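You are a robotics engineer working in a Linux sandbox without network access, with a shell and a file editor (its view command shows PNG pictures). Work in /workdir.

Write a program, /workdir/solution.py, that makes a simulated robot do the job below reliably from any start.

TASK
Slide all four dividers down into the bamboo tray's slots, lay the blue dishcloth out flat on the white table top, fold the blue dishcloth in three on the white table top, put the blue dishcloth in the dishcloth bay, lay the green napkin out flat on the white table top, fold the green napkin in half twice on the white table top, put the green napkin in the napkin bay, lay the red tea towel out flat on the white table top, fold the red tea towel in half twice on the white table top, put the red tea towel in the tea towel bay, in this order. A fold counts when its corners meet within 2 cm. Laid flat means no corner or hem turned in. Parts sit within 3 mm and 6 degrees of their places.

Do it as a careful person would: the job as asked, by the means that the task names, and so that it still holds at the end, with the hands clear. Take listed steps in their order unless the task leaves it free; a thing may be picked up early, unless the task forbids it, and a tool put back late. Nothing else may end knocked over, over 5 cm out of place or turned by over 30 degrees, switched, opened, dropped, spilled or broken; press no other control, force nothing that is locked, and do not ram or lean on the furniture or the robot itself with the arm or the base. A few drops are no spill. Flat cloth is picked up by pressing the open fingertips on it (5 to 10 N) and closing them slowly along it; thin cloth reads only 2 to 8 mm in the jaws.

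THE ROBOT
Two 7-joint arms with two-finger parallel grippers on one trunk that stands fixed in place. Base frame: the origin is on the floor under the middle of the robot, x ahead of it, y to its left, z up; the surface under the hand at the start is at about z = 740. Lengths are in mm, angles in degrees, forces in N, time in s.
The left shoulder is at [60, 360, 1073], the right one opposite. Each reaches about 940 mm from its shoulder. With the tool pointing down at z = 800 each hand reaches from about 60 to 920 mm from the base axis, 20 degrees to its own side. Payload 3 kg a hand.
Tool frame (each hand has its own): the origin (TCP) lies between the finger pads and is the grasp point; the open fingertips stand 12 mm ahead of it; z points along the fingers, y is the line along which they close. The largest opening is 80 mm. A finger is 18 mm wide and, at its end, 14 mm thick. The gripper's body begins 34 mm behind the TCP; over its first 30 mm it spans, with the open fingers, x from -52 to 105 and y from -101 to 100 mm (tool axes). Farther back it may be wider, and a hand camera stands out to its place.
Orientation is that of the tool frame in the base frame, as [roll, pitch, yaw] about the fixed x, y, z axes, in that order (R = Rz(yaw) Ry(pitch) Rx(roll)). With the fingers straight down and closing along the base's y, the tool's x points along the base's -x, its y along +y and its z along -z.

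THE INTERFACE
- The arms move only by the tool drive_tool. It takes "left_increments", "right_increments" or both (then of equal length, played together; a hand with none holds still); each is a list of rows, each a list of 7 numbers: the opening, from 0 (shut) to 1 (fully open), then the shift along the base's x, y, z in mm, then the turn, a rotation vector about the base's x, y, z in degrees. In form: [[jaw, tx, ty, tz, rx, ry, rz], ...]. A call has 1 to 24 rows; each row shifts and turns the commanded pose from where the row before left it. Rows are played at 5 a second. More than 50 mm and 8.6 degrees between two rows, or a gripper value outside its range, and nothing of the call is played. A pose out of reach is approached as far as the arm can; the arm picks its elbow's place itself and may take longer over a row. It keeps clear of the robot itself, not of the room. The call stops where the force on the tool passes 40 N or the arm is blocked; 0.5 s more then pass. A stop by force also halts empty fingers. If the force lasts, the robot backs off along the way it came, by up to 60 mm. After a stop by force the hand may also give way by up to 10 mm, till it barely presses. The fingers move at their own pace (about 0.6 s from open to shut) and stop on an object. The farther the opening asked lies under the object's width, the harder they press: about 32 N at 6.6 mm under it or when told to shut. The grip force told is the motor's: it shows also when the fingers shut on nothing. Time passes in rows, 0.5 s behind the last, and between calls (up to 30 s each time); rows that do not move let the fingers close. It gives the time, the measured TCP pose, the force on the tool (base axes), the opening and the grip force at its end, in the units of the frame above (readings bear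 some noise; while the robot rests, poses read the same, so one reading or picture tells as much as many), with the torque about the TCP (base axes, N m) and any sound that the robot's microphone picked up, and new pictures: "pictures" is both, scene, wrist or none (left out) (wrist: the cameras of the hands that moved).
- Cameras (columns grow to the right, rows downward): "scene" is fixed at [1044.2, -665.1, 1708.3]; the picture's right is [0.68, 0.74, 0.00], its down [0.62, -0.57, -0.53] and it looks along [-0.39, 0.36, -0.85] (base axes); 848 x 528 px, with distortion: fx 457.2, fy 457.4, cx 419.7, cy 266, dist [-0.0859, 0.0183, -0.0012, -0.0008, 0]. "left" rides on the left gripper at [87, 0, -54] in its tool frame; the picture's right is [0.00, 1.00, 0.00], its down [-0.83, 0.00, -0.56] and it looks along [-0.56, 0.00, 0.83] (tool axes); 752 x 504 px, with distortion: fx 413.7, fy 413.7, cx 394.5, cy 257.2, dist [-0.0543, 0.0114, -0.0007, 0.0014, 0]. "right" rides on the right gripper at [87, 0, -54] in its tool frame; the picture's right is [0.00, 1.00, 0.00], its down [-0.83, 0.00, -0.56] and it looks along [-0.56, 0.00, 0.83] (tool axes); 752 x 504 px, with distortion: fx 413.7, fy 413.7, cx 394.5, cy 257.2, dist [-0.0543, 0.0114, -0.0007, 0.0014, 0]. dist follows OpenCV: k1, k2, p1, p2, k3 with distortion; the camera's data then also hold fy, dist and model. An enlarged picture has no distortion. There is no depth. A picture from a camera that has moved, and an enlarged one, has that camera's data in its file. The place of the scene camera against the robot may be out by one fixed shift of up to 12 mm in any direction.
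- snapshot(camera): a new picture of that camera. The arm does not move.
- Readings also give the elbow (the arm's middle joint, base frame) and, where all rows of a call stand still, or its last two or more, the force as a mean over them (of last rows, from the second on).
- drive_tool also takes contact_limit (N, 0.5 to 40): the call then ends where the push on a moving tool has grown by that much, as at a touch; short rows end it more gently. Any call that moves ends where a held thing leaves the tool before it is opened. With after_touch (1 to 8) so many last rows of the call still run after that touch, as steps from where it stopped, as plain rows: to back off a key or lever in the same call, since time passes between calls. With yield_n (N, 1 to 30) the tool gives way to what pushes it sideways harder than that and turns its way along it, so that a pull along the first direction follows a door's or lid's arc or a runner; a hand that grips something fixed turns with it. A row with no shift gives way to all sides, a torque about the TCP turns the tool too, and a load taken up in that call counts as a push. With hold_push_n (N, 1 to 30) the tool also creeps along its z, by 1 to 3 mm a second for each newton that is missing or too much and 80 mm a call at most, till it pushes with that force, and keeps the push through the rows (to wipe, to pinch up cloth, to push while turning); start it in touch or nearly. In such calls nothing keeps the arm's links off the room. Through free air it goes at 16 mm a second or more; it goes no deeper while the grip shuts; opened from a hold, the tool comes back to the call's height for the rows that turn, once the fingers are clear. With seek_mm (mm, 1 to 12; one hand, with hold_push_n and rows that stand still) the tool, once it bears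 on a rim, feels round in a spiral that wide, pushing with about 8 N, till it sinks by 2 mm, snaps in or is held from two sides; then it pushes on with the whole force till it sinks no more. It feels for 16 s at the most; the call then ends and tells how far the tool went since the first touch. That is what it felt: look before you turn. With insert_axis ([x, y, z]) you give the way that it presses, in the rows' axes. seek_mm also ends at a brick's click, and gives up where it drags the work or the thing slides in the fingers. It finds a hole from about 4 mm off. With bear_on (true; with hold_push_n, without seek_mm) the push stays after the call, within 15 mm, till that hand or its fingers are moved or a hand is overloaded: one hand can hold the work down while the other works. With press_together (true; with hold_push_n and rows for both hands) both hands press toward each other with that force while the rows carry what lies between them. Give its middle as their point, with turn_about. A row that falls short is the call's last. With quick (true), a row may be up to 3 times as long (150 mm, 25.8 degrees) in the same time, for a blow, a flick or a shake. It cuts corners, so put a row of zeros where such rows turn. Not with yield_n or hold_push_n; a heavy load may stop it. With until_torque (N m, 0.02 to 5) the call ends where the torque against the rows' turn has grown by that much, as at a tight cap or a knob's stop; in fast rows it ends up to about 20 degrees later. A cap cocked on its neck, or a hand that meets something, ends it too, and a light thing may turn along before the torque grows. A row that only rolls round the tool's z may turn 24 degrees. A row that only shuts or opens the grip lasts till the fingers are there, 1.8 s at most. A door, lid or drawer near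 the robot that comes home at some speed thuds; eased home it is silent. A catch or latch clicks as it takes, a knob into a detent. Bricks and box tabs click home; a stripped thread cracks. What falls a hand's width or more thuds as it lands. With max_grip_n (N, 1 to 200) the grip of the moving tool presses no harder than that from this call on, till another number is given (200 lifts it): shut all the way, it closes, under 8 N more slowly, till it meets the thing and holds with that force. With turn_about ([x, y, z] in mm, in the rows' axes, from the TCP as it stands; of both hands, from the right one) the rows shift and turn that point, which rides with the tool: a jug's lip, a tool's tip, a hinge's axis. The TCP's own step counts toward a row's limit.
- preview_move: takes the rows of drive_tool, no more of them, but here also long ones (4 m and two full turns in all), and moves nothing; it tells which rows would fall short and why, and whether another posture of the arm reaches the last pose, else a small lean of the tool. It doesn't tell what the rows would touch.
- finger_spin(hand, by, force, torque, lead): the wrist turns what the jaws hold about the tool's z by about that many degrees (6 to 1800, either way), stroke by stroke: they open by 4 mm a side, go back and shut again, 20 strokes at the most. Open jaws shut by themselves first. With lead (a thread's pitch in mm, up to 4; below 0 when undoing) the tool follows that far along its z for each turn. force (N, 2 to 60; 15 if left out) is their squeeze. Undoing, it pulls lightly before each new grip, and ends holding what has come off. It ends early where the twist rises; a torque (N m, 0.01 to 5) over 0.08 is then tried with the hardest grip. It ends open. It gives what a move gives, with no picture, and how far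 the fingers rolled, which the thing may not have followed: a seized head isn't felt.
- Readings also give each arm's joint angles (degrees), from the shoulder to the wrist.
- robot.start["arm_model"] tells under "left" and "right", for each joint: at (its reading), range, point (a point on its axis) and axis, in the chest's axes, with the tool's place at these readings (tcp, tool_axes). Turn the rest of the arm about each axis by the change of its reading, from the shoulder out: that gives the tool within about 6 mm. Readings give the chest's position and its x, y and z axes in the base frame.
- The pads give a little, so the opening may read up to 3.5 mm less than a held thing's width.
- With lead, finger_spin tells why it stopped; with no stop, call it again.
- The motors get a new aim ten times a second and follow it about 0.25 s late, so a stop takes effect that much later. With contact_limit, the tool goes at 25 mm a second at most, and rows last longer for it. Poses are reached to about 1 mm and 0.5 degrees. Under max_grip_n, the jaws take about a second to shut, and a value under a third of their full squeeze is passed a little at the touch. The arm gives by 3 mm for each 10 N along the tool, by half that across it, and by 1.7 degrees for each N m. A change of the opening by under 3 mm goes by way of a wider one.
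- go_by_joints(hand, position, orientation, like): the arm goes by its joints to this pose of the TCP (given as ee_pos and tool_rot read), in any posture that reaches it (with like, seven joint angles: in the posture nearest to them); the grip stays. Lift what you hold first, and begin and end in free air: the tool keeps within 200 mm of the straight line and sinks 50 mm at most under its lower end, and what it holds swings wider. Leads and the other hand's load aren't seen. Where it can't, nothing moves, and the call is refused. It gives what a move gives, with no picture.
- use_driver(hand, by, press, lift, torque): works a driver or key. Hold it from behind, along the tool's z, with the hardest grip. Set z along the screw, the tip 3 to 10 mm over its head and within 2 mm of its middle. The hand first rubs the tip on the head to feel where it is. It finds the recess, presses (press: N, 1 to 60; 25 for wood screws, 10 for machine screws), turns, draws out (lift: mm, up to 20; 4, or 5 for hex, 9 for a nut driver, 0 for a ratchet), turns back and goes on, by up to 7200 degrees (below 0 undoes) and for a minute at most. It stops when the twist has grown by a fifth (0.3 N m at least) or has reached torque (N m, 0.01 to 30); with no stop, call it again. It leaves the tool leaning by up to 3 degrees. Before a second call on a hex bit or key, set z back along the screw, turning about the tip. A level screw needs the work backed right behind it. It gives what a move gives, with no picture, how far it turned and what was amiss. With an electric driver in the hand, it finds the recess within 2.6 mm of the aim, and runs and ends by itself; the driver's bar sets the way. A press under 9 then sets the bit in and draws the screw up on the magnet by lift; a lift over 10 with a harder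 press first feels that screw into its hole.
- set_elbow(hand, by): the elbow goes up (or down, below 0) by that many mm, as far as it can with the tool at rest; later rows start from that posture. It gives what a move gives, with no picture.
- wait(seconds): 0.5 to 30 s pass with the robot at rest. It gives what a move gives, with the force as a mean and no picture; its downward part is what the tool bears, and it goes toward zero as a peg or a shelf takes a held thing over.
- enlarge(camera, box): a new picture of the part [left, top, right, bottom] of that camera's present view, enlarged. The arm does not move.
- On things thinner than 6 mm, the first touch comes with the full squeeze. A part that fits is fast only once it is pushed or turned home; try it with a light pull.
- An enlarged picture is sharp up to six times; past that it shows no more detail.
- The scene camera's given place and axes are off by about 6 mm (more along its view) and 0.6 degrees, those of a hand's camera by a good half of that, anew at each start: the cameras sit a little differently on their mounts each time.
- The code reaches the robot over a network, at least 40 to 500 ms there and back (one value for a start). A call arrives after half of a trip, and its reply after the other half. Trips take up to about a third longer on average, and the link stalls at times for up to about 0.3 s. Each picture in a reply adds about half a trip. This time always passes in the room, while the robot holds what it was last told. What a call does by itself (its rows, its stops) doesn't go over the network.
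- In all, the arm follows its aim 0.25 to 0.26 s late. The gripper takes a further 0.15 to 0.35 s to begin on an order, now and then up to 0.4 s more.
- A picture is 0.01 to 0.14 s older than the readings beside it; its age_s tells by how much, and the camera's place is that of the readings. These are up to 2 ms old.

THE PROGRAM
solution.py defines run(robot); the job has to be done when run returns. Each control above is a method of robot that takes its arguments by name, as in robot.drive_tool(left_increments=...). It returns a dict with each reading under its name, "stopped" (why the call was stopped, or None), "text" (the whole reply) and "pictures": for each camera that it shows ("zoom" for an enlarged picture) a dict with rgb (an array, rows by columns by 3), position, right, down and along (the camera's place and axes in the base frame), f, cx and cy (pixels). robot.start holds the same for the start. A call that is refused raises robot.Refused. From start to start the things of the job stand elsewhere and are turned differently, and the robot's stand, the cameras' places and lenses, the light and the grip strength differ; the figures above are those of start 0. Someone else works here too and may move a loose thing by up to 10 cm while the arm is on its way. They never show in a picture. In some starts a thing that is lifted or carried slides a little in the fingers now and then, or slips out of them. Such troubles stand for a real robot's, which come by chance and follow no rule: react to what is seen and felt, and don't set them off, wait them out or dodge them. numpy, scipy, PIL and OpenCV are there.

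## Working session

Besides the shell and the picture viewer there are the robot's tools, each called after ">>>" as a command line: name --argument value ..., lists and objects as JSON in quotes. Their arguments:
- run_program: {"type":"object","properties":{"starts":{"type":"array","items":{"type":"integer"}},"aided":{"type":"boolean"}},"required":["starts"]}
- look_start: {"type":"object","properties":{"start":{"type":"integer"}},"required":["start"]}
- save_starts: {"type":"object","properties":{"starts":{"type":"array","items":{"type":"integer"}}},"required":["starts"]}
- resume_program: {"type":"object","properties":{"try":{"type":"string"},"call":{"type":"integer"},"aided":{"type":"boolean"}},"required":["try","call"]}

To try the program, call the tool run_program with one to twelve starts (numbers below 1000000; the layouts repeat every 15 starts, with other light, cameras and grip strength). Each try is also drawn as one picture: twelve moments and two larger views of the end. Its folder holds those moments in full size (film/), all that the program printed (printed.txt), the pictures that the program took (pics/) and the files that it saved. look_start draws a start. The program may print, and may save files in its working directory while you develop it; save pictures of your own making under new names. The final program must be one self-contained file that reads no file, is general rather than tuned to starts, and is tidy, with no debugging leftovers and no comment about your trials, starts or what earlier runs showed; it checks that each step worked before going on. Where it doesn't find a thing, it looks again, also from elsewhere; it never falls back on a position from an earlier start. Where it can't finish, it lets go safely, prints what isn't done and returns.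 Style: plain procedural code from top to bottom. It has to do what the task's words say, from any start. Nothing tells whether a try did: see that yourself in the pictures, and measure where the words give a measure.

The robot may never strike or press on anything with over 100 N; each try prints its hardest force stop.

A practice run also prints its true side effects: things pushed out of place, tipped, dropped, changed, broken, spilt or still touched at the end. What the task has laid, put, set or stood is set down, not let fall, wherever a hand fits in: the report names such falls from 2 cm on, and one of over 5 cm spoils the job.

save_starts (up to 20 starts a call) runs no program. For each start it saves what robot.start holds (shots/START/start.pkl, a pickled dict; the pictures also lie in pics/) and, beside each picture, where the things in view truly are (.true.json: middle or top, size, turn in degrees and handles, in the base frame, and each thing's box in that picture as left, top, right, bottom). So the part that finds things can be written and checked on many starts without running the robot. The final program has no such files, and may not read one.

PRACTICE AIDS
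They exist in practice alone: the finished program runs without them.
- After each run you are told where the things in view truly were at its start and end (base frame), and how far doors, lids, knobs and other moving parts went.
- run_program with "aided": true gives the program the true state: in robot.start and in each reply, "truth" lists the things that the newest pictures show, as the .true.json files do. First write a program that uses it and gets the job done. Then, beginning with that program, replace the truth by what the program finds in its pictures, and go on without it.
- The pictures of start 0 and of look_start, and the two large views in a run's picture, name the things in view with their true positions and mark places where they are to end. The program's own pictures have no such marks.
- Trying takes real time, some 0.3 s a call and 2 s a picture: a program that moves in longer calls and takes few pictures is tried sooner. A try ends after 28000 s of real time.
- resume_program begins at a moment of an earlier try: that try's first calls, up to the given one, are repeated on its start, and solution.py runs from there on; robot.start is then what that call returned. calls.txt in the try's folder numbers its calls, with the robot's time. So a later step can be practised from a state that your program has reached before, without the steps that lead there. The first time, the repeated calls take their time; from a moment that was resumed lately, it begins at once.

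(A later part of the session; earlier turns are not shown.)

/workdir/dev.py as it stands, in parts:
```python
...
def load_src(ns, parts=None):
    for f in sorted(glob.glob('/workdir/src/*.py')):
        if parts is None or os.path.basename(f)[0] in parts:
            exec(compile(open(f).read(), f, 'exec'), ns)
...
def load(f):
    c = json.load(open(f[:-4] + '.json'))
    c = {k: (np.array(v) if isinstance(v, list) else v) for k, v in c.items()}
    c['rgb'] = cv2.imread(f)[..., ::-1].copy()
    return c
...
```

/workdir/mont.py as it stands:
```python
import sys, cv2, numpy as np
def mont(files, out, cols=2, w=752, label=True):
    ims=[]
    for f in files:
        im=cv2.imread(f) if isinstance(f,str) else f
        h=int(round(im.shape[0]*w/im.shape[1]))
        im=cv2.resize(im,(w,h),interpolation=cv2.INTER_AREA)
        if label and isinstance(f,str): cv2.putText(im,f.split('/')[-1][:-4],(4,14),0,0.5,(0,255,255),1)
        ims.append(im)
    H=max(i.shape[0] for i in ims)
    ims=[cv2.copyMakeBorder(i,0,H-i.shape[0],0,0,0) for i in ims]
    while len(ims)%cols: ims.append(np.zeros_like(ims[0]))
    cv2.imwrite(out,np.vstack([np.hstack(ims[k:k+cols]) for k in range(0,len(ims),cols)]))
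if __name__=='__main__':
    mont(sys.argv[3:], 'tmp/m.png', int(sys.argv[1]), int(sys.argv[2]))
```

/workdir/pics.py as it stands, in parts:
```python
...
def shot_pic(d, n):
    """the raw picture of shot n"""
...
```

View /workdir/tmp/m.png

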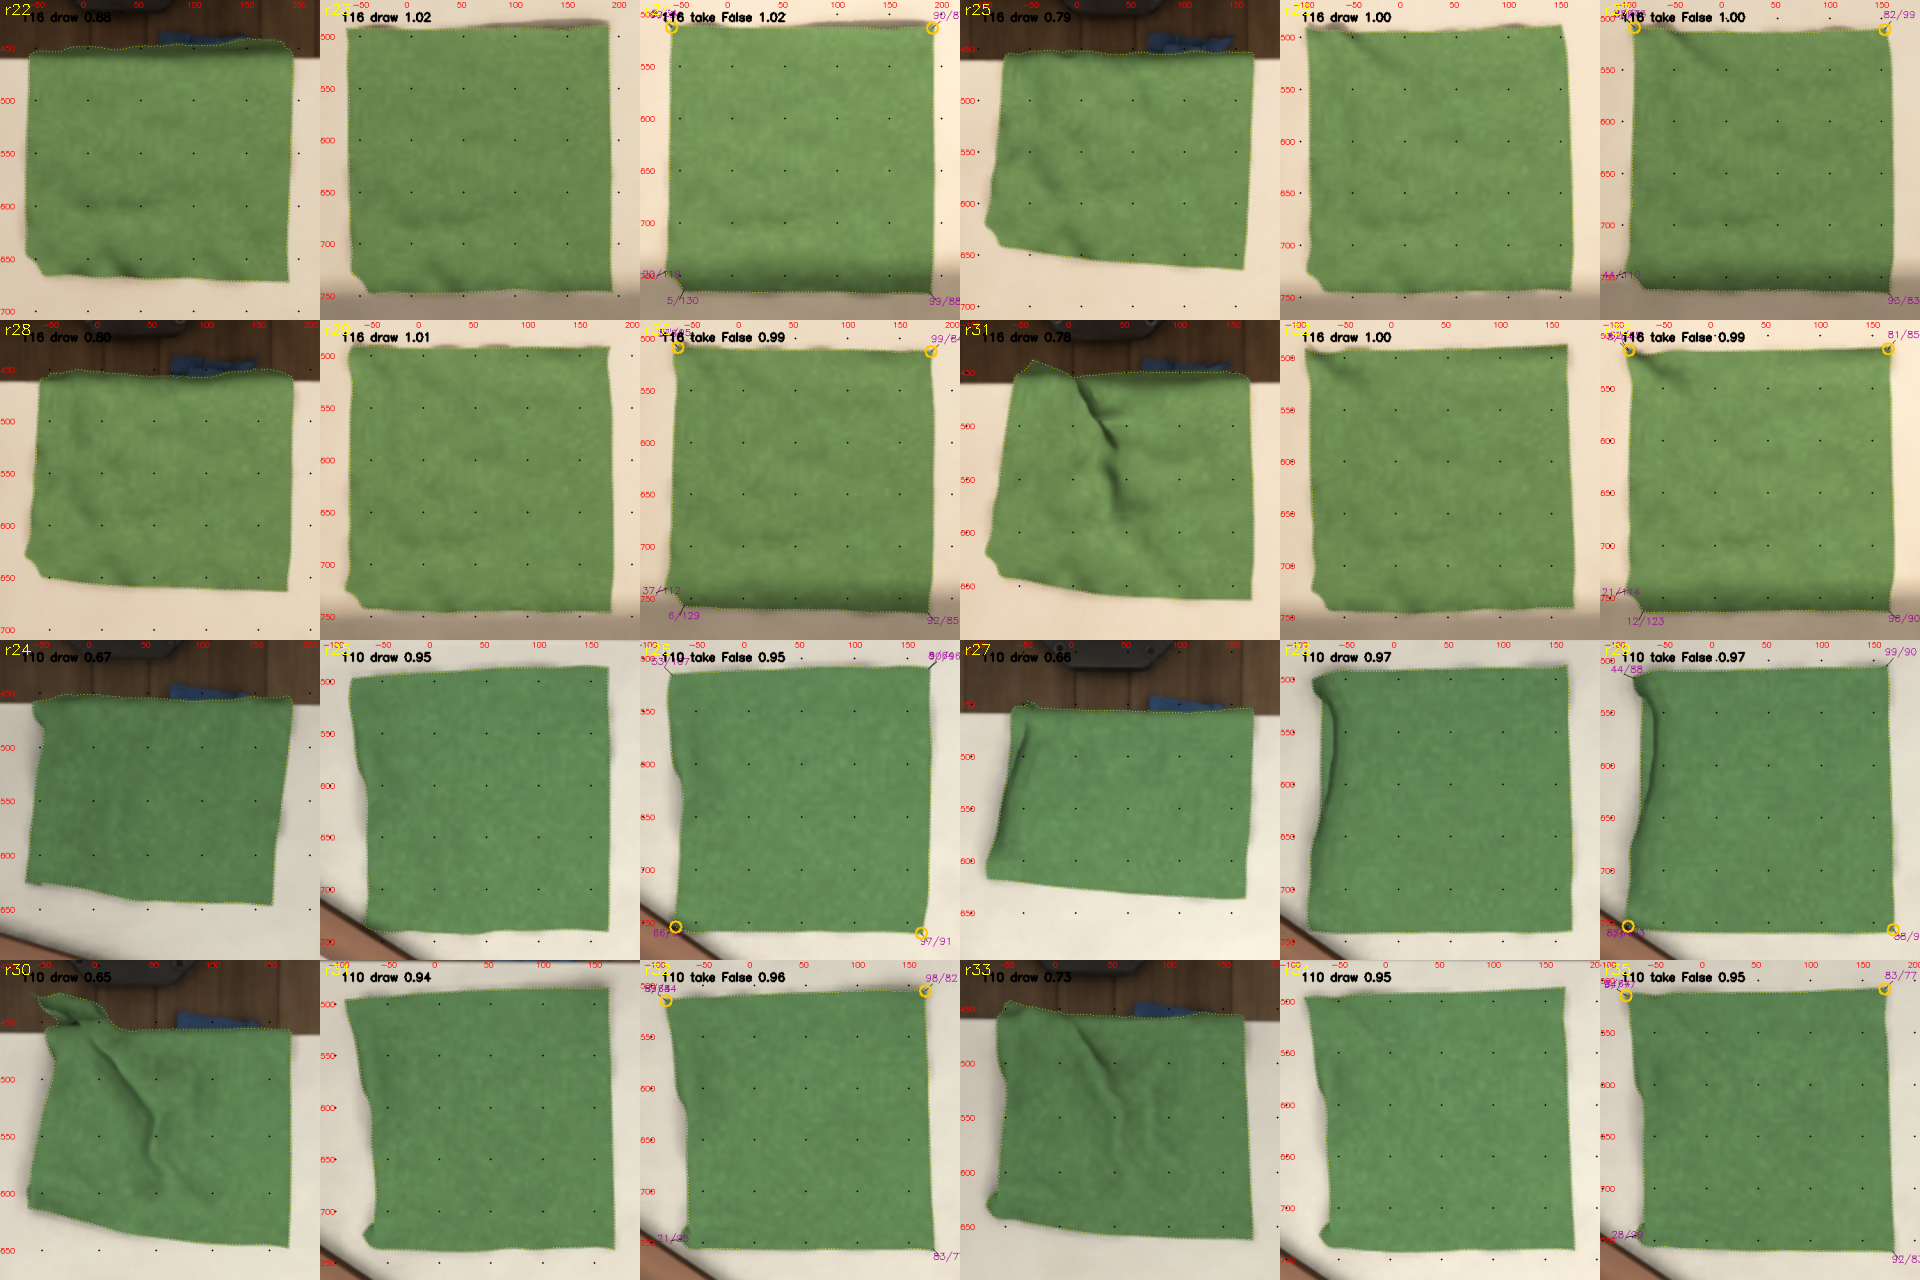

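```bash
cd /workdir && R=runs/032_start; python3 mont.py 6 320 ${R}109/r0[5-7].png ${R}112/r0[4-6].png ${R}116/r0[5-7].png ${R}111/r1[12].png ${R}115/r13.png ${R}119/r2[4-6].png ${R}113/r1[45].png ${R}108/r3[56].png ${R}112/r40.png ${R}118/r31.png ${R}116/r50.png ${R}118/r21.png ${R}118/r26.png
```

```text
(no output)
```

View /workdir/tmp/m.png

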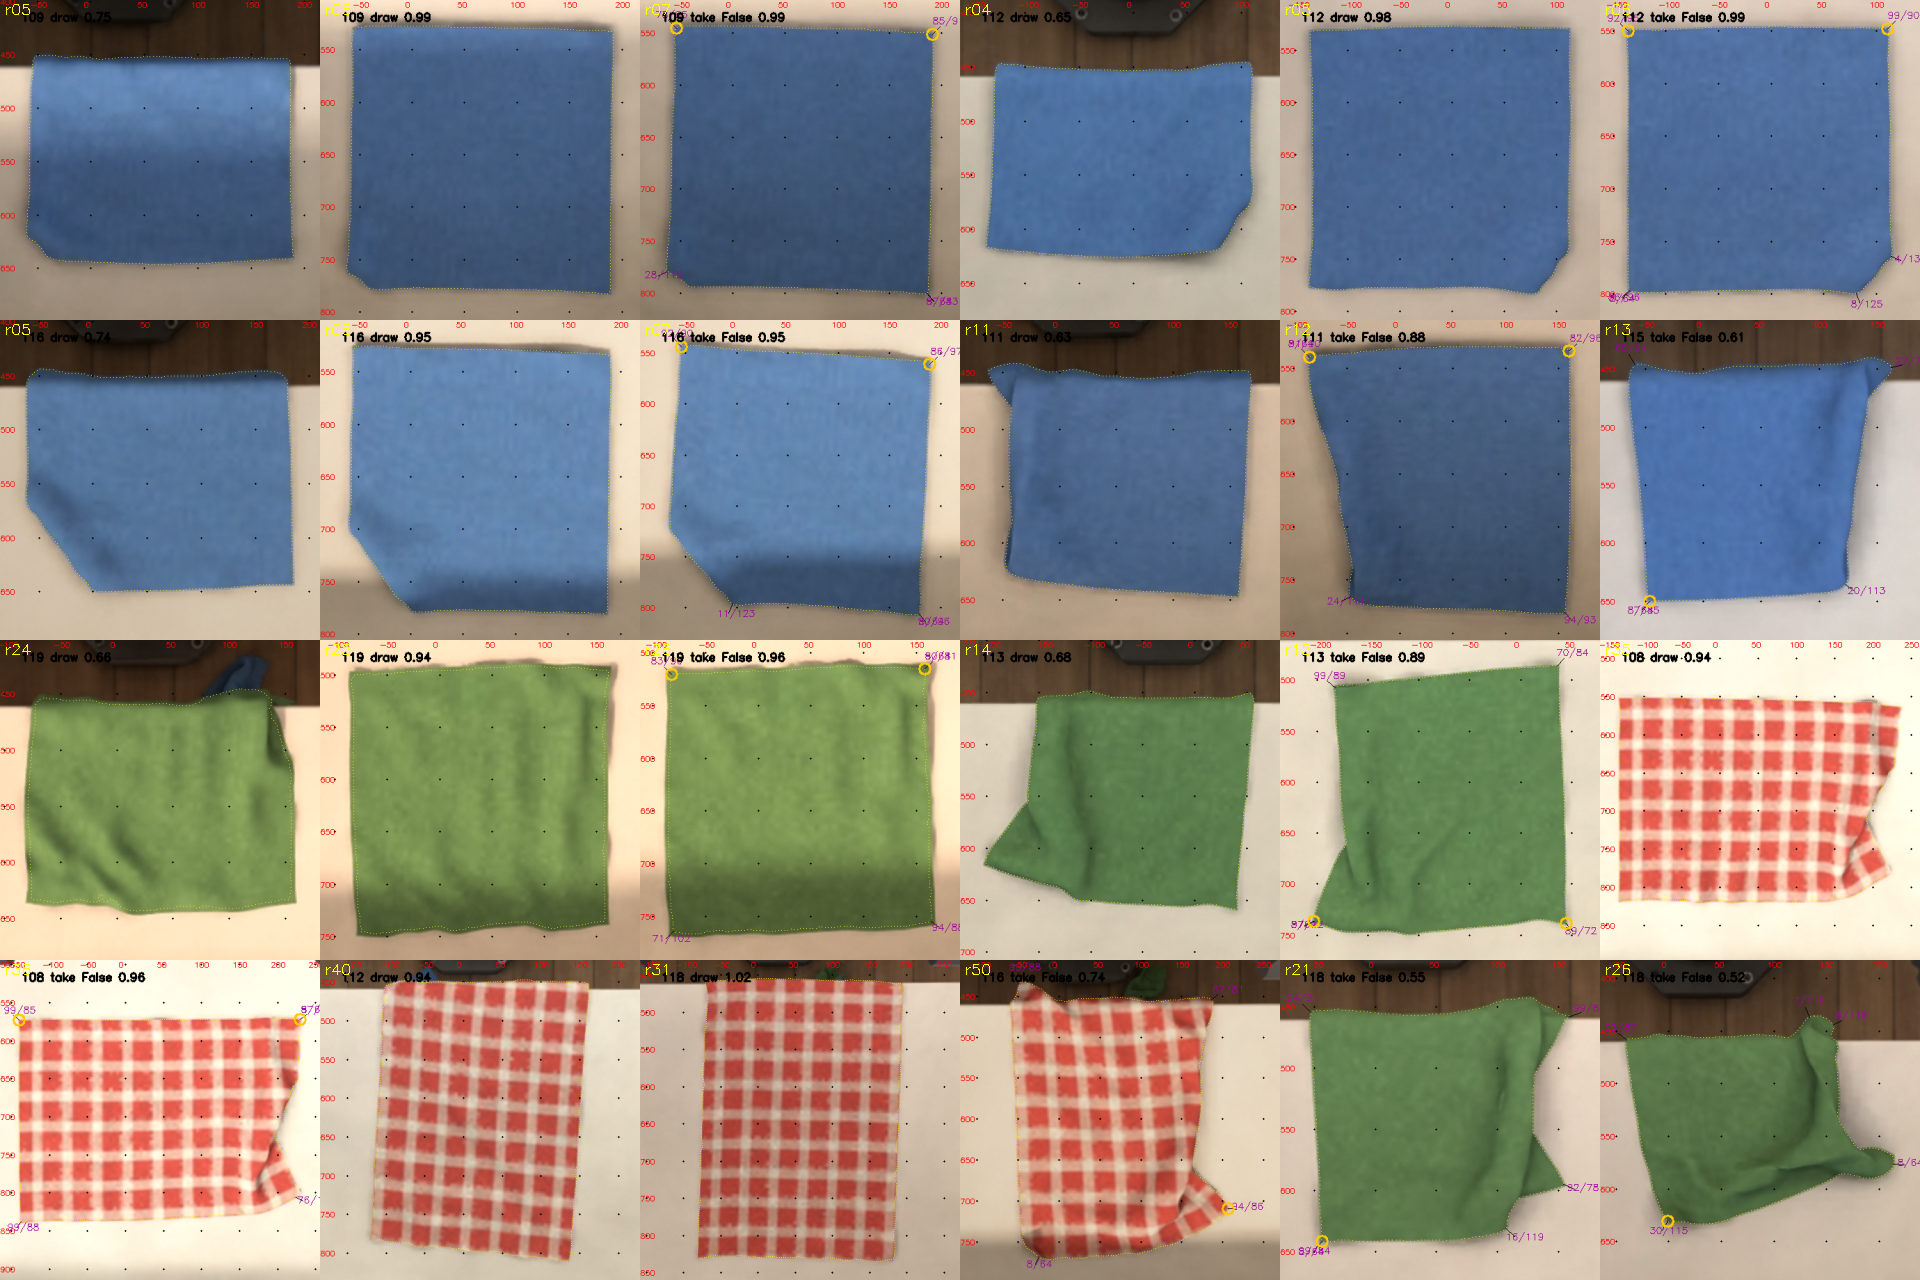

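```bash
cd /workdir && cat > tmp/hue.py <<'EOF'
import sys; sys.path.insert(0,'/workdir')
import dev, pics, cv2, numpy as np, re, glob
ns={}; dev.load_src(ns)
for d in sorted(glob.glob('runs/032_start*')):
    cloth=None; out={}
    for l in open(d+'/notes.txt'):
        m=re.match(r'\[\d+ \d+\] CLOTH (\w+)',l)
        if m: cloth=m.group(1)
        m=re.match(r'\[\d+ \d+\] shot (\d+) (draw|take).* at \[(.*?)\]',l)
        if m and len(out.get(cloth,[]))<3:
            c=np.array(m.group(3).split(),float); f=pics.shot_pic(d,int(m.group(1))); cam=dev.load(f)
            v=ns['make_view'](cam,~ns['finger_mask'](cam,80))
            g=ns['plane_grid']((c[0]-15,c[0]+15,c[1]-15,c[1]+15),742)
            h,dp=ns['hue_and_depth'](ns['sample'](v['logs'],ns['project'](v,g)))
            out.setdefault(cloth,[]).append('%s %.0f/%.2f'%(f.split('_')[-1][0],np.median(h),np.median(dp)))
    print(d[-3:],out)
EOF
python3 tmp/hue.py; R=runs/032_start; python3 mont.py 2 850 ${R}112/z04.png ${R}112/z05.png ${R}114/z05.png ${R}114/z06.png
```

```text
108 {'blue': ['l -133/0.63'], 'green': ['l 133/0.51'], 'red': ['l 5/0.25', 'l 4/0.43', 'l 2/0.22']}
109 {'blue': ['l -132/0.62', 'l -132/0.63', 'l -132/0.62'], 'green': ['l 139/0.53'], 'red': ['l 0/0.67', 'l 2/0.24', 'l 1/0.24']}
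110 {'blue': ['l -132/0.62', 'l -132/0.59'], 'green': ['l 134/0.51', 'l 134/0.51', 'l 134/0.51']}
111 {'blue': ['l -131/0.64', 'l -134/0.63', 'l -132/0.61'], 'green': ['l 132/0.55'], 'red': ['l 6/0.72', 'l 4/0.58', 'l 6/0.30']}
112 {'blue': ['l -132/0.65', 'l -132/0.62', 'r -131/0.61'], 'green': ['l 135/0.51', 'l 137/0.51', 'r 136/0.51'], 'red': ['l 2/0.58', 'l 3/0.24', 'l 3/0.37']}
113 {'blue': ['l -131/0.63', 'r -133/0.61'], 'green': ['l 133/0.51', 'r 133/0.52', 'r 136/0.51'], 'red': ['l 4/0.65', 'r 5/0.22']}
114 {'blue': ['l -131/0.64'], 'green': ['l 132/0.53', 'l 136/0.50', 'r 137/0.50'], 'red': ['l -1/0.27']}
115 {'blue': ['l -132/0.64', 'l -133/0.60', 'l -133/0.60'], 'green': ['l 135/0.52', 'l 135/0.51'], 'red': ['l 6/0.59', 'l 7/0.22']}
116 {'blue': ['l -132/0.60', 'l -134/0.57', 'l -134/0.56'], 'green': ['l 130/0.53', 'l 132/0.50', 'l 131/0.50'], 'red': ['l 13/0.34', 'l 6/0.19', 'l 2/0.35']}
117 {'blue': ['l -134/0.62'], 'green': ['l 135/0.53', 'r 135/0.53'], 'red': ['l 1/0.35', 'r 3/0.28', 'r 2/0.34']}
118 {'blue': ['l -131/0.65', 'l -131/0.61'], 'green': ['l 135/0.50', 'l 137/0.50', 'l 136/0.51'], 'red': ['l 6/0.63', 'l 2/0.25', 'l 3/0.21']}
119 {'blue': ['l -130/0.63', 'l -131/0.35'], 'green': ['l 106/0.64', 'l 107/0.59', 'l 107/0.60'], 'red': ['l 27/0.46']}
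```

View /workdir/tmp/m.png

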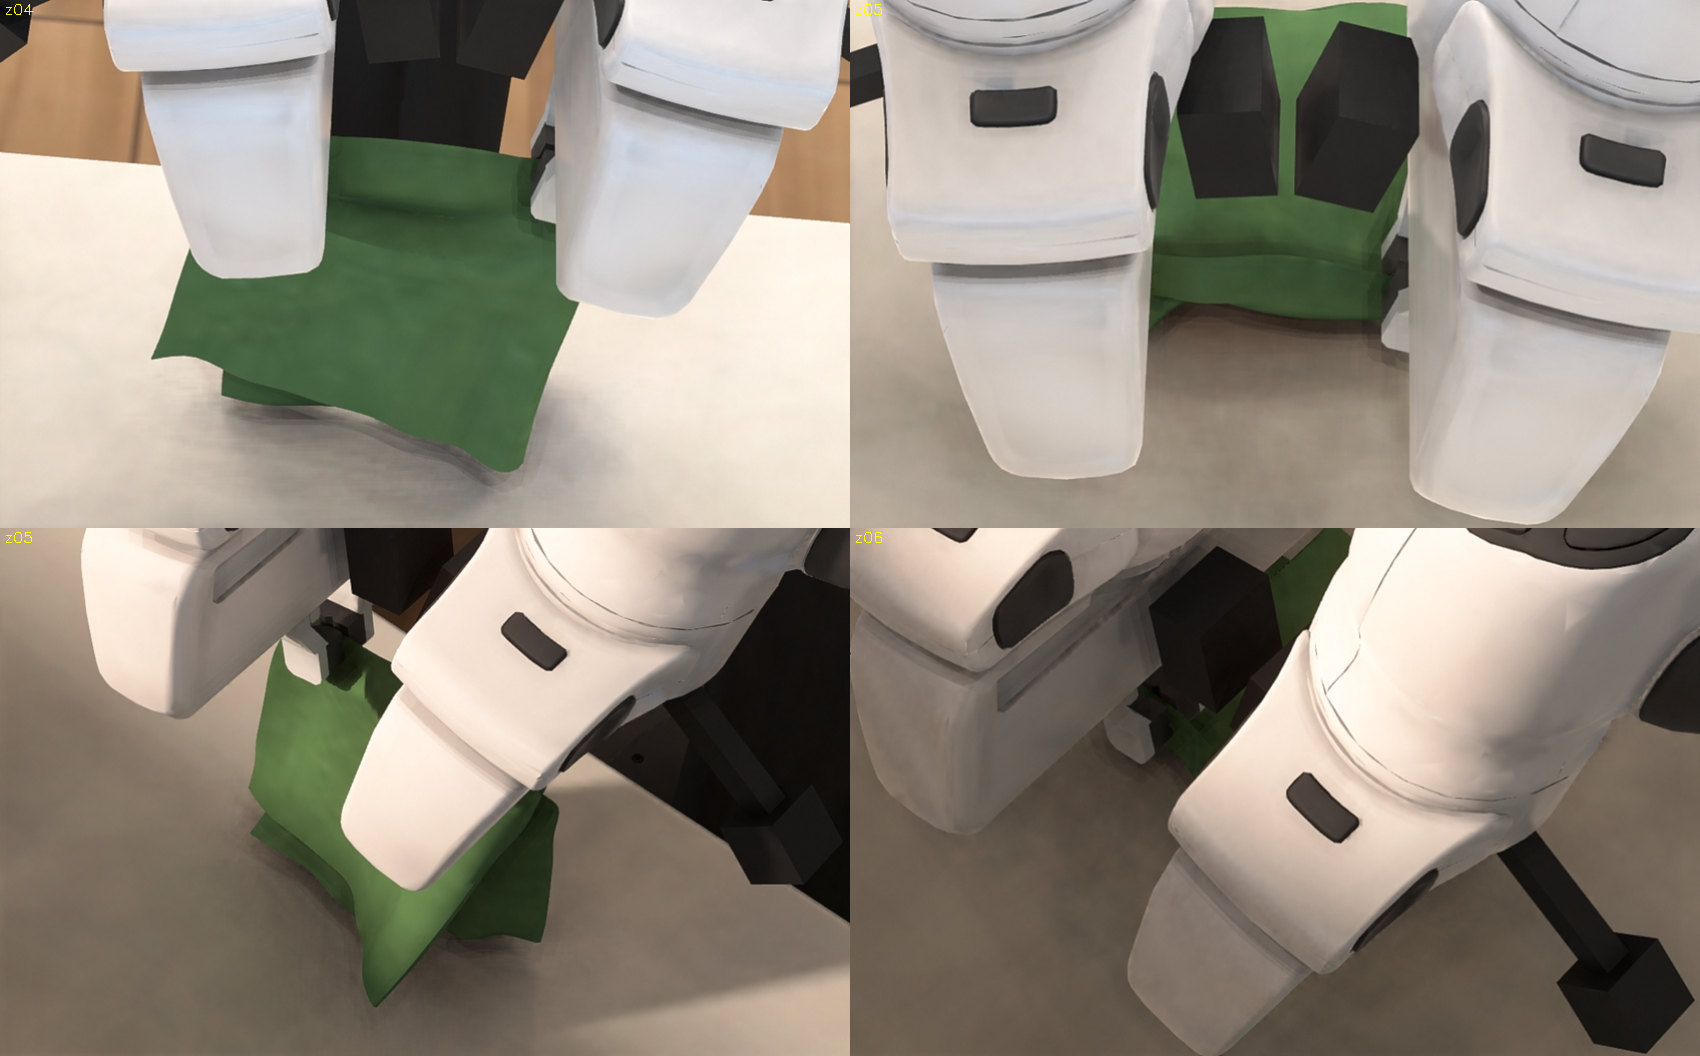

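```bash
cd /workdir && cat > tmp/hue2.py <<'EOF'
import sys; sys.path.insert(0,'/workdir')
import dev, pics, cv2, numpy as np, re, glob
from mont import mont
ns={}; dev.load_src(ns)
fs=[pics.shot_pic('runs/032_start119',n) for n in (2,25,29,30)]+[pics.shot_pic('runs/032_start116',n) for n in (23,40)]
for f in fs:
    cam=dev.load(f); rgb=cam['rgb'].astype(float)+4; valid=~ns['finger_mask'](cam,80)
    spread=np.log(rgb.max(2)/rgb.min(2)); light=rgb.mean(2)
    bright=valid&(light>0.6*np.percentile(light[valid],90))
    pale=bright&(spread<0.33)&(rgb.max(2)<250)
    print(f[-26:],'bright',bright.sum(),'med',np.median(rgb[bright],0),'unsat',(bright&(rgb.max(2)<250)).sum(),np.median(rgb[bright&(rgb.max(2)<250)],0),'pale',pale.sum(),np.median(rgb[pale],0))
mont(fs,'tmp/m.png',3,600)
EOF
python3 tmp/hue2.py
```

```text
start119/pics/158_left.png bright 155534 med [245. 208. 176.] unsat 84249 [180. 150. 124.] pale 5697 [238. 206. 175.]
start119/pics/455_left.png bright 154579 med [255. 196. 162.] unsat 74439 [191. 160. 130.] pale 1030 [230. 201. 168.]
start119/pics/499_left.png bright 223226 med [207. 173. 141.] unsat 123989 [198. 165. 134.] pale 473 [230. 204. 174.]
tart119/pics/511_right.png bright 214102 med [193. 150. 126.] unsat 214101 [193. 150. 126.] pale 196174 [181. 166. 144.]
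start116/pics/365_left.png bright 149695 med [219. 200. 174.] unsat 149695 [219. 200. 174.] pale 143769 [220. 200. 175.]
start116/pics/526_left.png bright 161301 med [231. 213. 187.] unsat 161301 [231. 213. 187.] pale 158263 [231. 213. 188.]
```

View /workdir/tmp/m.png

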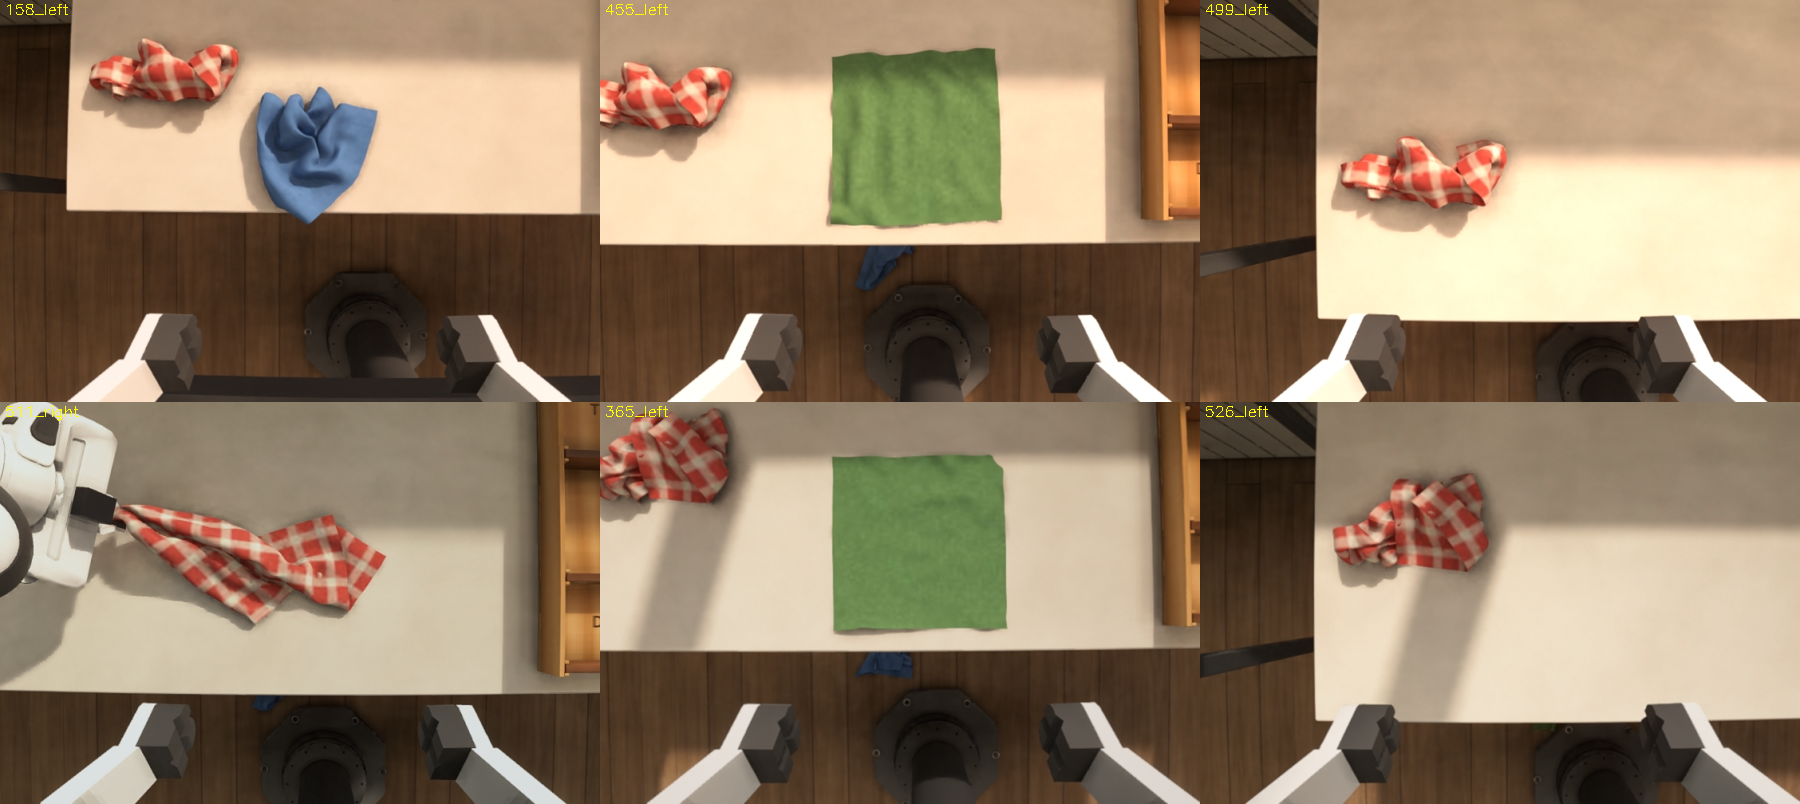

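```bash
cd /workdir && cat > tmp/jaws.py <<'EOF'
import glob,re
for d in sorted(glob.glob('runs/03[12]_start*')):
    L=open(d+'/notes.txt').read().split('\n'); cloth=None
    C={int(l.split()[0]):l for l in open(d+'/calls.log')}
    for i,l in enumerate(L):
        m=re.match(r'\[\d+ \d+\] CLOTH (\w+)',l)
        if m: cloth=m.group(1)
        if re.search(r'(crumpled|flat) > flat',l):
            for l2 in L[i+1:i+3]:
                if 'pinch' in l2:
                    n=int(l2[1:].split()[0])
                    print(d[5:],cloth,'fold1',l2.split('pinch')[1],'after',re.findall(r' w ([\d.]+)',C.get(n+1,'')),re.findall(r' f (\[.*?\])',C.get(n+2,'')))
print()
for d in sorted(glob.glob('runs/032_start*'))[:6]:
    L=open(d+'/notes.txt').read().split('\n')
    C={int(l.split()[0]):l for l in open(d+'/calls.log')}
    for i,l in enumerate(L):
        if 'covered' in l and ('1.0 ' in l or '0.9' in l):
            n=int(l[1:].split()[0]); s=[x for x in L[:i] if 'stretched' in x][-1]; k=int(s[1:].split()[0])
            print(d[-3:],s.split('stretched')[1][:24],'stop',re.findall(r' f (\[.*?\])',C[k]),'lay',re.findall(r' f (\[.*?\])',C[k+1]))
print()
for d in sorted(glob.glob('runs/032_start*')):
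    L=open(d+'/notes.txt').read().split('\n'); cloth=None; out=[]
    for i,l in enumerate(L):
        m=re.match(r'\[\d+ \d+\] CLOTH (\w+)',l)
        if m: cloth=m.group(1)
        m=re.search(r"pinch \{'(\w)\w+': \[42, ([\d.]+), ([-\d.]+)\]\}",l)
        if m and cloth!='red':
            nx=L[i+1]; s=re.search(r'stretched \d+ (\d+) \[(.*?)\]',nx); c=next((re.search(r'covered ([\d.]+)',x) for x in L[i+1:i+4] if 'covered' in x),None)
            out.append('%s z%s w%s%s%s'%(cloth[0],m.group(2)[2:],m.group(3),' S%s>%s'%(s.group(1),s.group(2).split(', ')[m.group(1)=='r']) if s else '',' c'+c.group(1) if c else ''))
    print(d[-3:],' | '.join(out))
EOF
python3 tmp/jaws.py; grep -A1 "shot 39 draw" runs/032_start112/notes.txt | cut -c1-250;  grep -A1 "shot 30 draw" runs/032_start118/notes.txt | cut -c1-250
```

```text
031_start100 green fold1  {'left': [42, 753.6, 2.2], 'right': [42, 753.7, 4.2]} after ['2.2', '2.1'] []
031_start102 blue fold1  {'left': [42, 756.5, 3.9], 'right': [42, 756.8, 5.3]} after ['4.4', '5.3'] ['[0.55, -0.22, 1.72]', '[0.29, 0.47, 0.86]']
031_start103 green fold1  {'left': [42, 753.5, 1.9], 'right': [42, 753.7, 3.8]} after ['1.9', '2.2'] []
031_start104 red fold1  {'left': [42, 753.8, 2.4], 'right': [42, 753.9, 2.7]} after ['2.4', '2.5'] []
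032_start108 red fold1  {'left': [42, 754.0, 3.9], 'right': [42, 753.9, 4.5]} after ['2.6', '2.3'] ['[0.9, 0.2, 0.7]', '[0.0, -0.4, 0.9]']
032_start109 red fold1  {'left': [42, 753.9, 2.6], 'right': [42, 753.9, 2.9]} after ['2.6', '2.9'] ['[0.4, -0.4, 0.2]', '[0.8, -0.2, 1.0]']
032_start111 red fold1  {'left': [42, 753.9, 2.7], 'right': [42, 753.8, 2.4]} after ['2.7', '2.4'] ['[-1.8, -1.4, 0.8]', '[1.0, 0.5, 0.6]']
032_start112 green fold1  {'left': [42, 753.7, 2.0], 'right': [42, 753.5, 1.9]} after ['2.0', '1.9'] ['[-0.3, -0.8, 0.2]', '[-0.3, -1.0, 0.8]']
032_start112 red fold1  {'left': [42, 756.5, 2.2], 'right': [42, 753.8, 2.3]} after ['2.2', '2.3'] ['[-0.3, 0.3, -0.2]', '[-0.3, -0.5, 0.4]']
032_start112 red fold1  {'left': [42, 753.9, 4.9], 'right': [42, 754.0, 2.3]} after ['2.4', '2.7'] ['[0.5, -0.2, -0.1]', '[-0.1, -0.4, 0.1]']
032_start113 blue fold1  {'left': [42, 756.4, 6.1], 'right': [42, 756.1, 4.3]} after ['4.7', '4.5'] []
032_start113 green fold1  {'left': [42, 753.6, 2.1], 'right': [42, 753.7, 4.6]} after ['2.0', '1.7'] ['[0.9, 0.3, -0.5]', '[-0.9, 1.1, 0.9]']
032_start114 green fold1  {'left': [42, 753.7, 2.5], 'right': [42, 753.4, 2.1]} after ['2.1', '2.1'] ['[0.3, 0.2, -0.5]', '[0.3, 0.8, 0.9]']
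032_start115 blue fold1  {'left': [42, 756.1, 0.0], 'right': [42, 756.2, 6.3]} after ['42.0', '41.7'] ['[-0.2, 0.2, -0.5]', '[0.0, -0.2, -1.1]']
032_start116 red fold1  {'left': [42, 753.8, 2.4], 'right': [42, 753.9, 4.1]} after ['2.4', '2.4'] ['[0.0, 0.2, 0.1]', '[1.0, -0.1, 0.7]']
032_start117 red fold1  {'left': [42, 754.0, 2.6], 'right': [42, 754.0, 2.3]} after ['2.6', '2.3'] ['[0.0, -0.3, 0.9]', '[-1.4, 0.1, 0.5]']
032_start118 blue fold1  {'left': [42, 756.4, 6.7], 'right': [42, 756.3, 6.2]} after ['3.9', '4.8'] []
032_start118 red fold1  {'left': [42, 756.4, 3.5], 'right': [42, 753.8, 2.5]} after ['1.6', '2.5'] ['[-0.7, 0.2, -0.4]', '[0.0, -0.4, 1.0]']
032_start118 red fold1  {'left': [42, 753.9, 4.5], 'right': [42, 753.8, 4.7]} after ['2.5', '2.5'] ['[-1.0, -0.2, 0.0]', '[0.4, 0.2, 0.3]']

108  298 322 [2.7, 2.2] stop stop ['[0.6, -2.6, -0.8]', '[0.3, 2.5, 0.4]'] lay ['[0.4, -1.1, -0.3]', '[0.7, 0.3, 0.2]']
108  343 351 [3.0, 1.7] stop stop ['[0.0, -2.0, -0.4]', '[0.3, 2.3, -0.4]'] lay ['[-0.1, 0.4, -1.0]', '[-0.4, -0.5, 0.5]']
109  187 198 [3.0, 5.0] stop stop ['[0.0, -1.7, -0.7]', '[-0.5, 1.5, -1.0]'] lay ['[0.5, 0.1, 0.8]', '[-0.5, 0.3, -0.4]']
109  315 325 [2.6, 3.2] stop stop ['[-0.1, -1.5, 0.4]', '[-1.3, 2.7, 0.0]'] lay ['[0.5, -1.1, 0.3]', '[0.4, 0.3, 0.1]']
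110  173 187 [2.0, 2.3] stop stop ['[0.4, -0.6, 0.4]', '[0.0, 0.9, -1.4]'] lay ['[-0.7, 0.0, -1.2]', '[0.2, 0.3, -0.4]']
110  195 205 [2.5, 2.8] stop stop ['[-0.4, -1.1, 0.1]', '[-0.7, 0.8, -0.4]'] lay ['[0.5, -0.2, -0.1]', '[0.5, 0.5, 0.0]']
110  204 197 [1.9, 2.3] stop stop ['[0.5, -0.8, -1.0]', '[-0.2, 2.4, 0.2]'] lay ['[-0.5, 0.6, -0.5]', '[0.0, 0.7, 0.6]']
110  212 203 [2.1, 2.5] stop stop ['[-0.6, -1.7, 0.2]', '[0.0, 0.7, 0.7]'] lay ['[-1.1, -0.4, -0.4]', '[0.1, 0.2, -0.6]']
111  172 170 [4.8, 6.3] stop stop ['[-0.4, -0.4, -0.9]', '[0.4, 0.0, -0.5]'] lay ['[0.6, -0.8, -0.3]', '[0.4, 0.0, 0.2]']
111  314 324 [2.6, 2.0] stop stop ['[-0.3, -2.5, 0.4]', '[-0.6, 2.0, -0.1]'] lay ['[0.1, -1.2, 0.0]', '[-0.1, 1.6, 0.0]']
112  200 191 [3.9, 4.4] stop stop ['[-0.8, -0.6, 0.0]', '[-0.5, -0.1, -0.2]'] lay ['[-0.3, -0.7, 1.0]', '[-1.2, -0.2, 0.2]']
112  191 185 [2.0, 1.6] stop stop ['[-0.3, -0.2, 0.3]', '[0.9, -0.1, 0.1]'] lay ['[-0.9, -0.7, 0.0]', '[0.6, -0.5, -0.4]']
112  216 217 [11.4, 2.7] sto stop ['[0.2, -2.6, -0.2]', '[0.8, 2.4, -0.7]'] lay ['[-0.3, 0.4, 0.1]', '[0.5, 0.3, 0.1]']
112  346 341 [2.7, 1.9] stop stop ['[0.0, -2.3, -0.4]', '[-0.3, 2.0, 0.6]'] lay ['[0.0, 0.2, -0.5]', '[0.9, 0.4, 0.8]']
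113  190 206 [3.9, 2.7] stop stop ['[-0.6, -2.3, 0.2]', '[-0.3, 2.6, -0.6]'] lay ['[-0.2, -0.5, -0.3]', '[-0.4, 0.7, 0.1]']
113  207 203 [2.0, 1.8] stop stop ['[0.5, 0.6, 0.0]', '[-1.6, -0.2, -0.2]'] lay ['[-0.6, -0.6, -0.5]', '[1.2, 0.1, -0.7]']
113  203 197 [2.4, 2.2] stop stop ['[0.7, -0.2, 0.0]', '[0.9, 2.0, 0.1]'] lay ['[0.3, -0.2, -0.7]', '[-0.2, 1.2, -0.5]']
113  307 312 [2.6, 2.9] stop stop ['[-0.2, -2.3, -0.8]', '[0.0, 1.0, 0.2]'] lay ['[0.4, -0.6, -0.6]', '[-0.1, -0.2, 0.2]']

108 b z0.5 w4.5 S182>0.0 | b z0.0 w5.3 S174>4.2 | b z7.5 w4.1 S173>0.2 | b z7.9 w0.0 | g z5.7 w4.4 S181>2.9 c0.32 | g z5.3 w1.7 S305>1.7 | g z3.6 w2.2 S284>2.2 | g z3.6 w9.5 S295>9.4 | g z4.0 w1.8 S282>1.8 | g z5.5 w6.2
109 b z9.1 w6.5 S198>3.0 c1.0 | b z7.4 w7.0 S313>6.3 | b z5.5 w6.2 S320>5.4 | b z8.7 w5.9 | g z7.2 w3.4 S208>2.3 c0.0 | g z7.3 w12.5 S192>11.7 c0.0 | g z6.3 w6.3 S190>2.4 c0.0 | g z7.2 w2.9 S166>2.7 c0.0 | g z5.5 w6.6 S177>3.5 c0.0 | g z7.8 w7.2 S152>2.8
110 b z0.1 w5.4 S187>0.1 | b z0.0 w0.0 | b z0.2 w4.5 S176>0.0 | b z3.6 w0.0 | b z8.3 w0.0 | g z6.3 w2.1 S179>2.1 c0.18 | g z7.6 w3.7 S238>3.3
111 b z9.3 w6.4 S168>3.0 | b z7.4 w5.2 S167>0.4 | b z8.7 w4.5 S170>4.5 | g z6.1 w4.0 S164>2.7 | g z5.2 w5.3 S212>3.6 c0.0 | g z5.6 w4.3 S242>2.9 | g z5.6 w2.1 S225>2.3
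112 b z7.8 w0.0 | b z5.8 w5.0 S323>4.9 | b z9.8 w5.4 S170>4.7 | b z7.6 w0.0 | b z7.7 w0.0 | b z7.7 w0.0 | b z5.5 w7.1 | b z0.1 w4.8 S175>0.1 | g z6.4 w2.0 S177>2.0 | g z6.2 w4.1 S185>1.6 c1.0 | g z5.2 w1.5 | g z3.7 w1.9 S309>1.9 | g z3.4 w2.5 S303>2.5
113 b z8.9 w6.1 S206>2.7 c0.94 | g z5.6 w5.8 S203>1.8 c0.9 | g z5.5 w1.5 S200>1.5 c0.07 | g z5.8 w2.2 S168>2.2
114 b z0.1 w3.8 S182>0.0 | b z8.5 w4.2 S176>3.2 | b z7.4 w3.6 S174>0.0 | b z0.5 w4.5 S173>0.0 | g z6.3 w2.2 S226>2.2 c0.5 | g z6.2 w1.6 S185>1.6 c1.0
115 b z7.8 w4.6 S194>4.0 c1.0 | b z0.0 w4.0 S179>0.0 | g z5.1 w0.0 | g z4.9 w1.7 S224>1.7 c0.48 | g z6.6 w5.1 S204>2.0 c0.82 | g z7.0 w4.9 S175>4.5
116 b z9.9 w7.5 S188>3.1 c1.0 | b z7.8 w0.0 | b z7.5 w0.0 | b z6.7 w4.9 S318>4.7 | b z7.8 w0.0 | b z6.1 w6.5 S328>4.6
117 b z9.7 w0.1 | b z9.9 w3.7 S175>0.1 | b z0.1 w5.4 S179>0.0 | b z7.7 w0.0 | b z7.5 w7.7 S300>7.7 | b z7.7 w0.0 | b z7.8 w0.0 | g z6.4 w3.6 S178>0.0 | g z5.5 w1.7 S168>1.7 | g z2.4 w3.1 S315>3.1
118 b z0.4 w5.1 S186>0.1 | b z7.8 w5.5 S192>3.2 c1.0 | g z5.4 w4.4 S177>2.1 | g z3.6 w4.0 S321>2.3 | g z3.4 w2.4 S321>2.2 | g z5.4 w3.2 S191>2.1 c0.97 | g z6.3 w0.0 | g z6.3 w0.0 | g z6.5 w4.0 S176>1.8 c0.9
119 b z0.4 w6.8 S167>3.5 | b z7.8 w4.2 S173>0.1 | b z1.2 w13.5 S197>12.6 c0.0 | b z0.6 w13.4 S195>11.9 c0.0 | b z0.3 w3.7 S171>3.0 | g z7.3 w7.2 S189>2.5 c0.07 | g z6.2 w4.1 S248>0.0 | g z5.6 w1.8 S187>1.8 c1.0
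[475 1227] shot 39 draw 0.84 area 80799 at [614.2  15.1] [311.6 256.2 328.7 252.6] [20.4 21.9]
[479 1238] drawn {'left': array([73.,  2.,  0.]), 'right': array([92.5, -2. ,  0. ])} None
[397 989] shot 30 draw 0.84 area 80506 at [608.4  45.2] [331.  264.6 293.2 253.7] [13.8 13.2]
[401 999] drawn {'left': array([103.4,   2. ,   0. ]), 'right': array([82.3, -2. ,  0. ])} None
```

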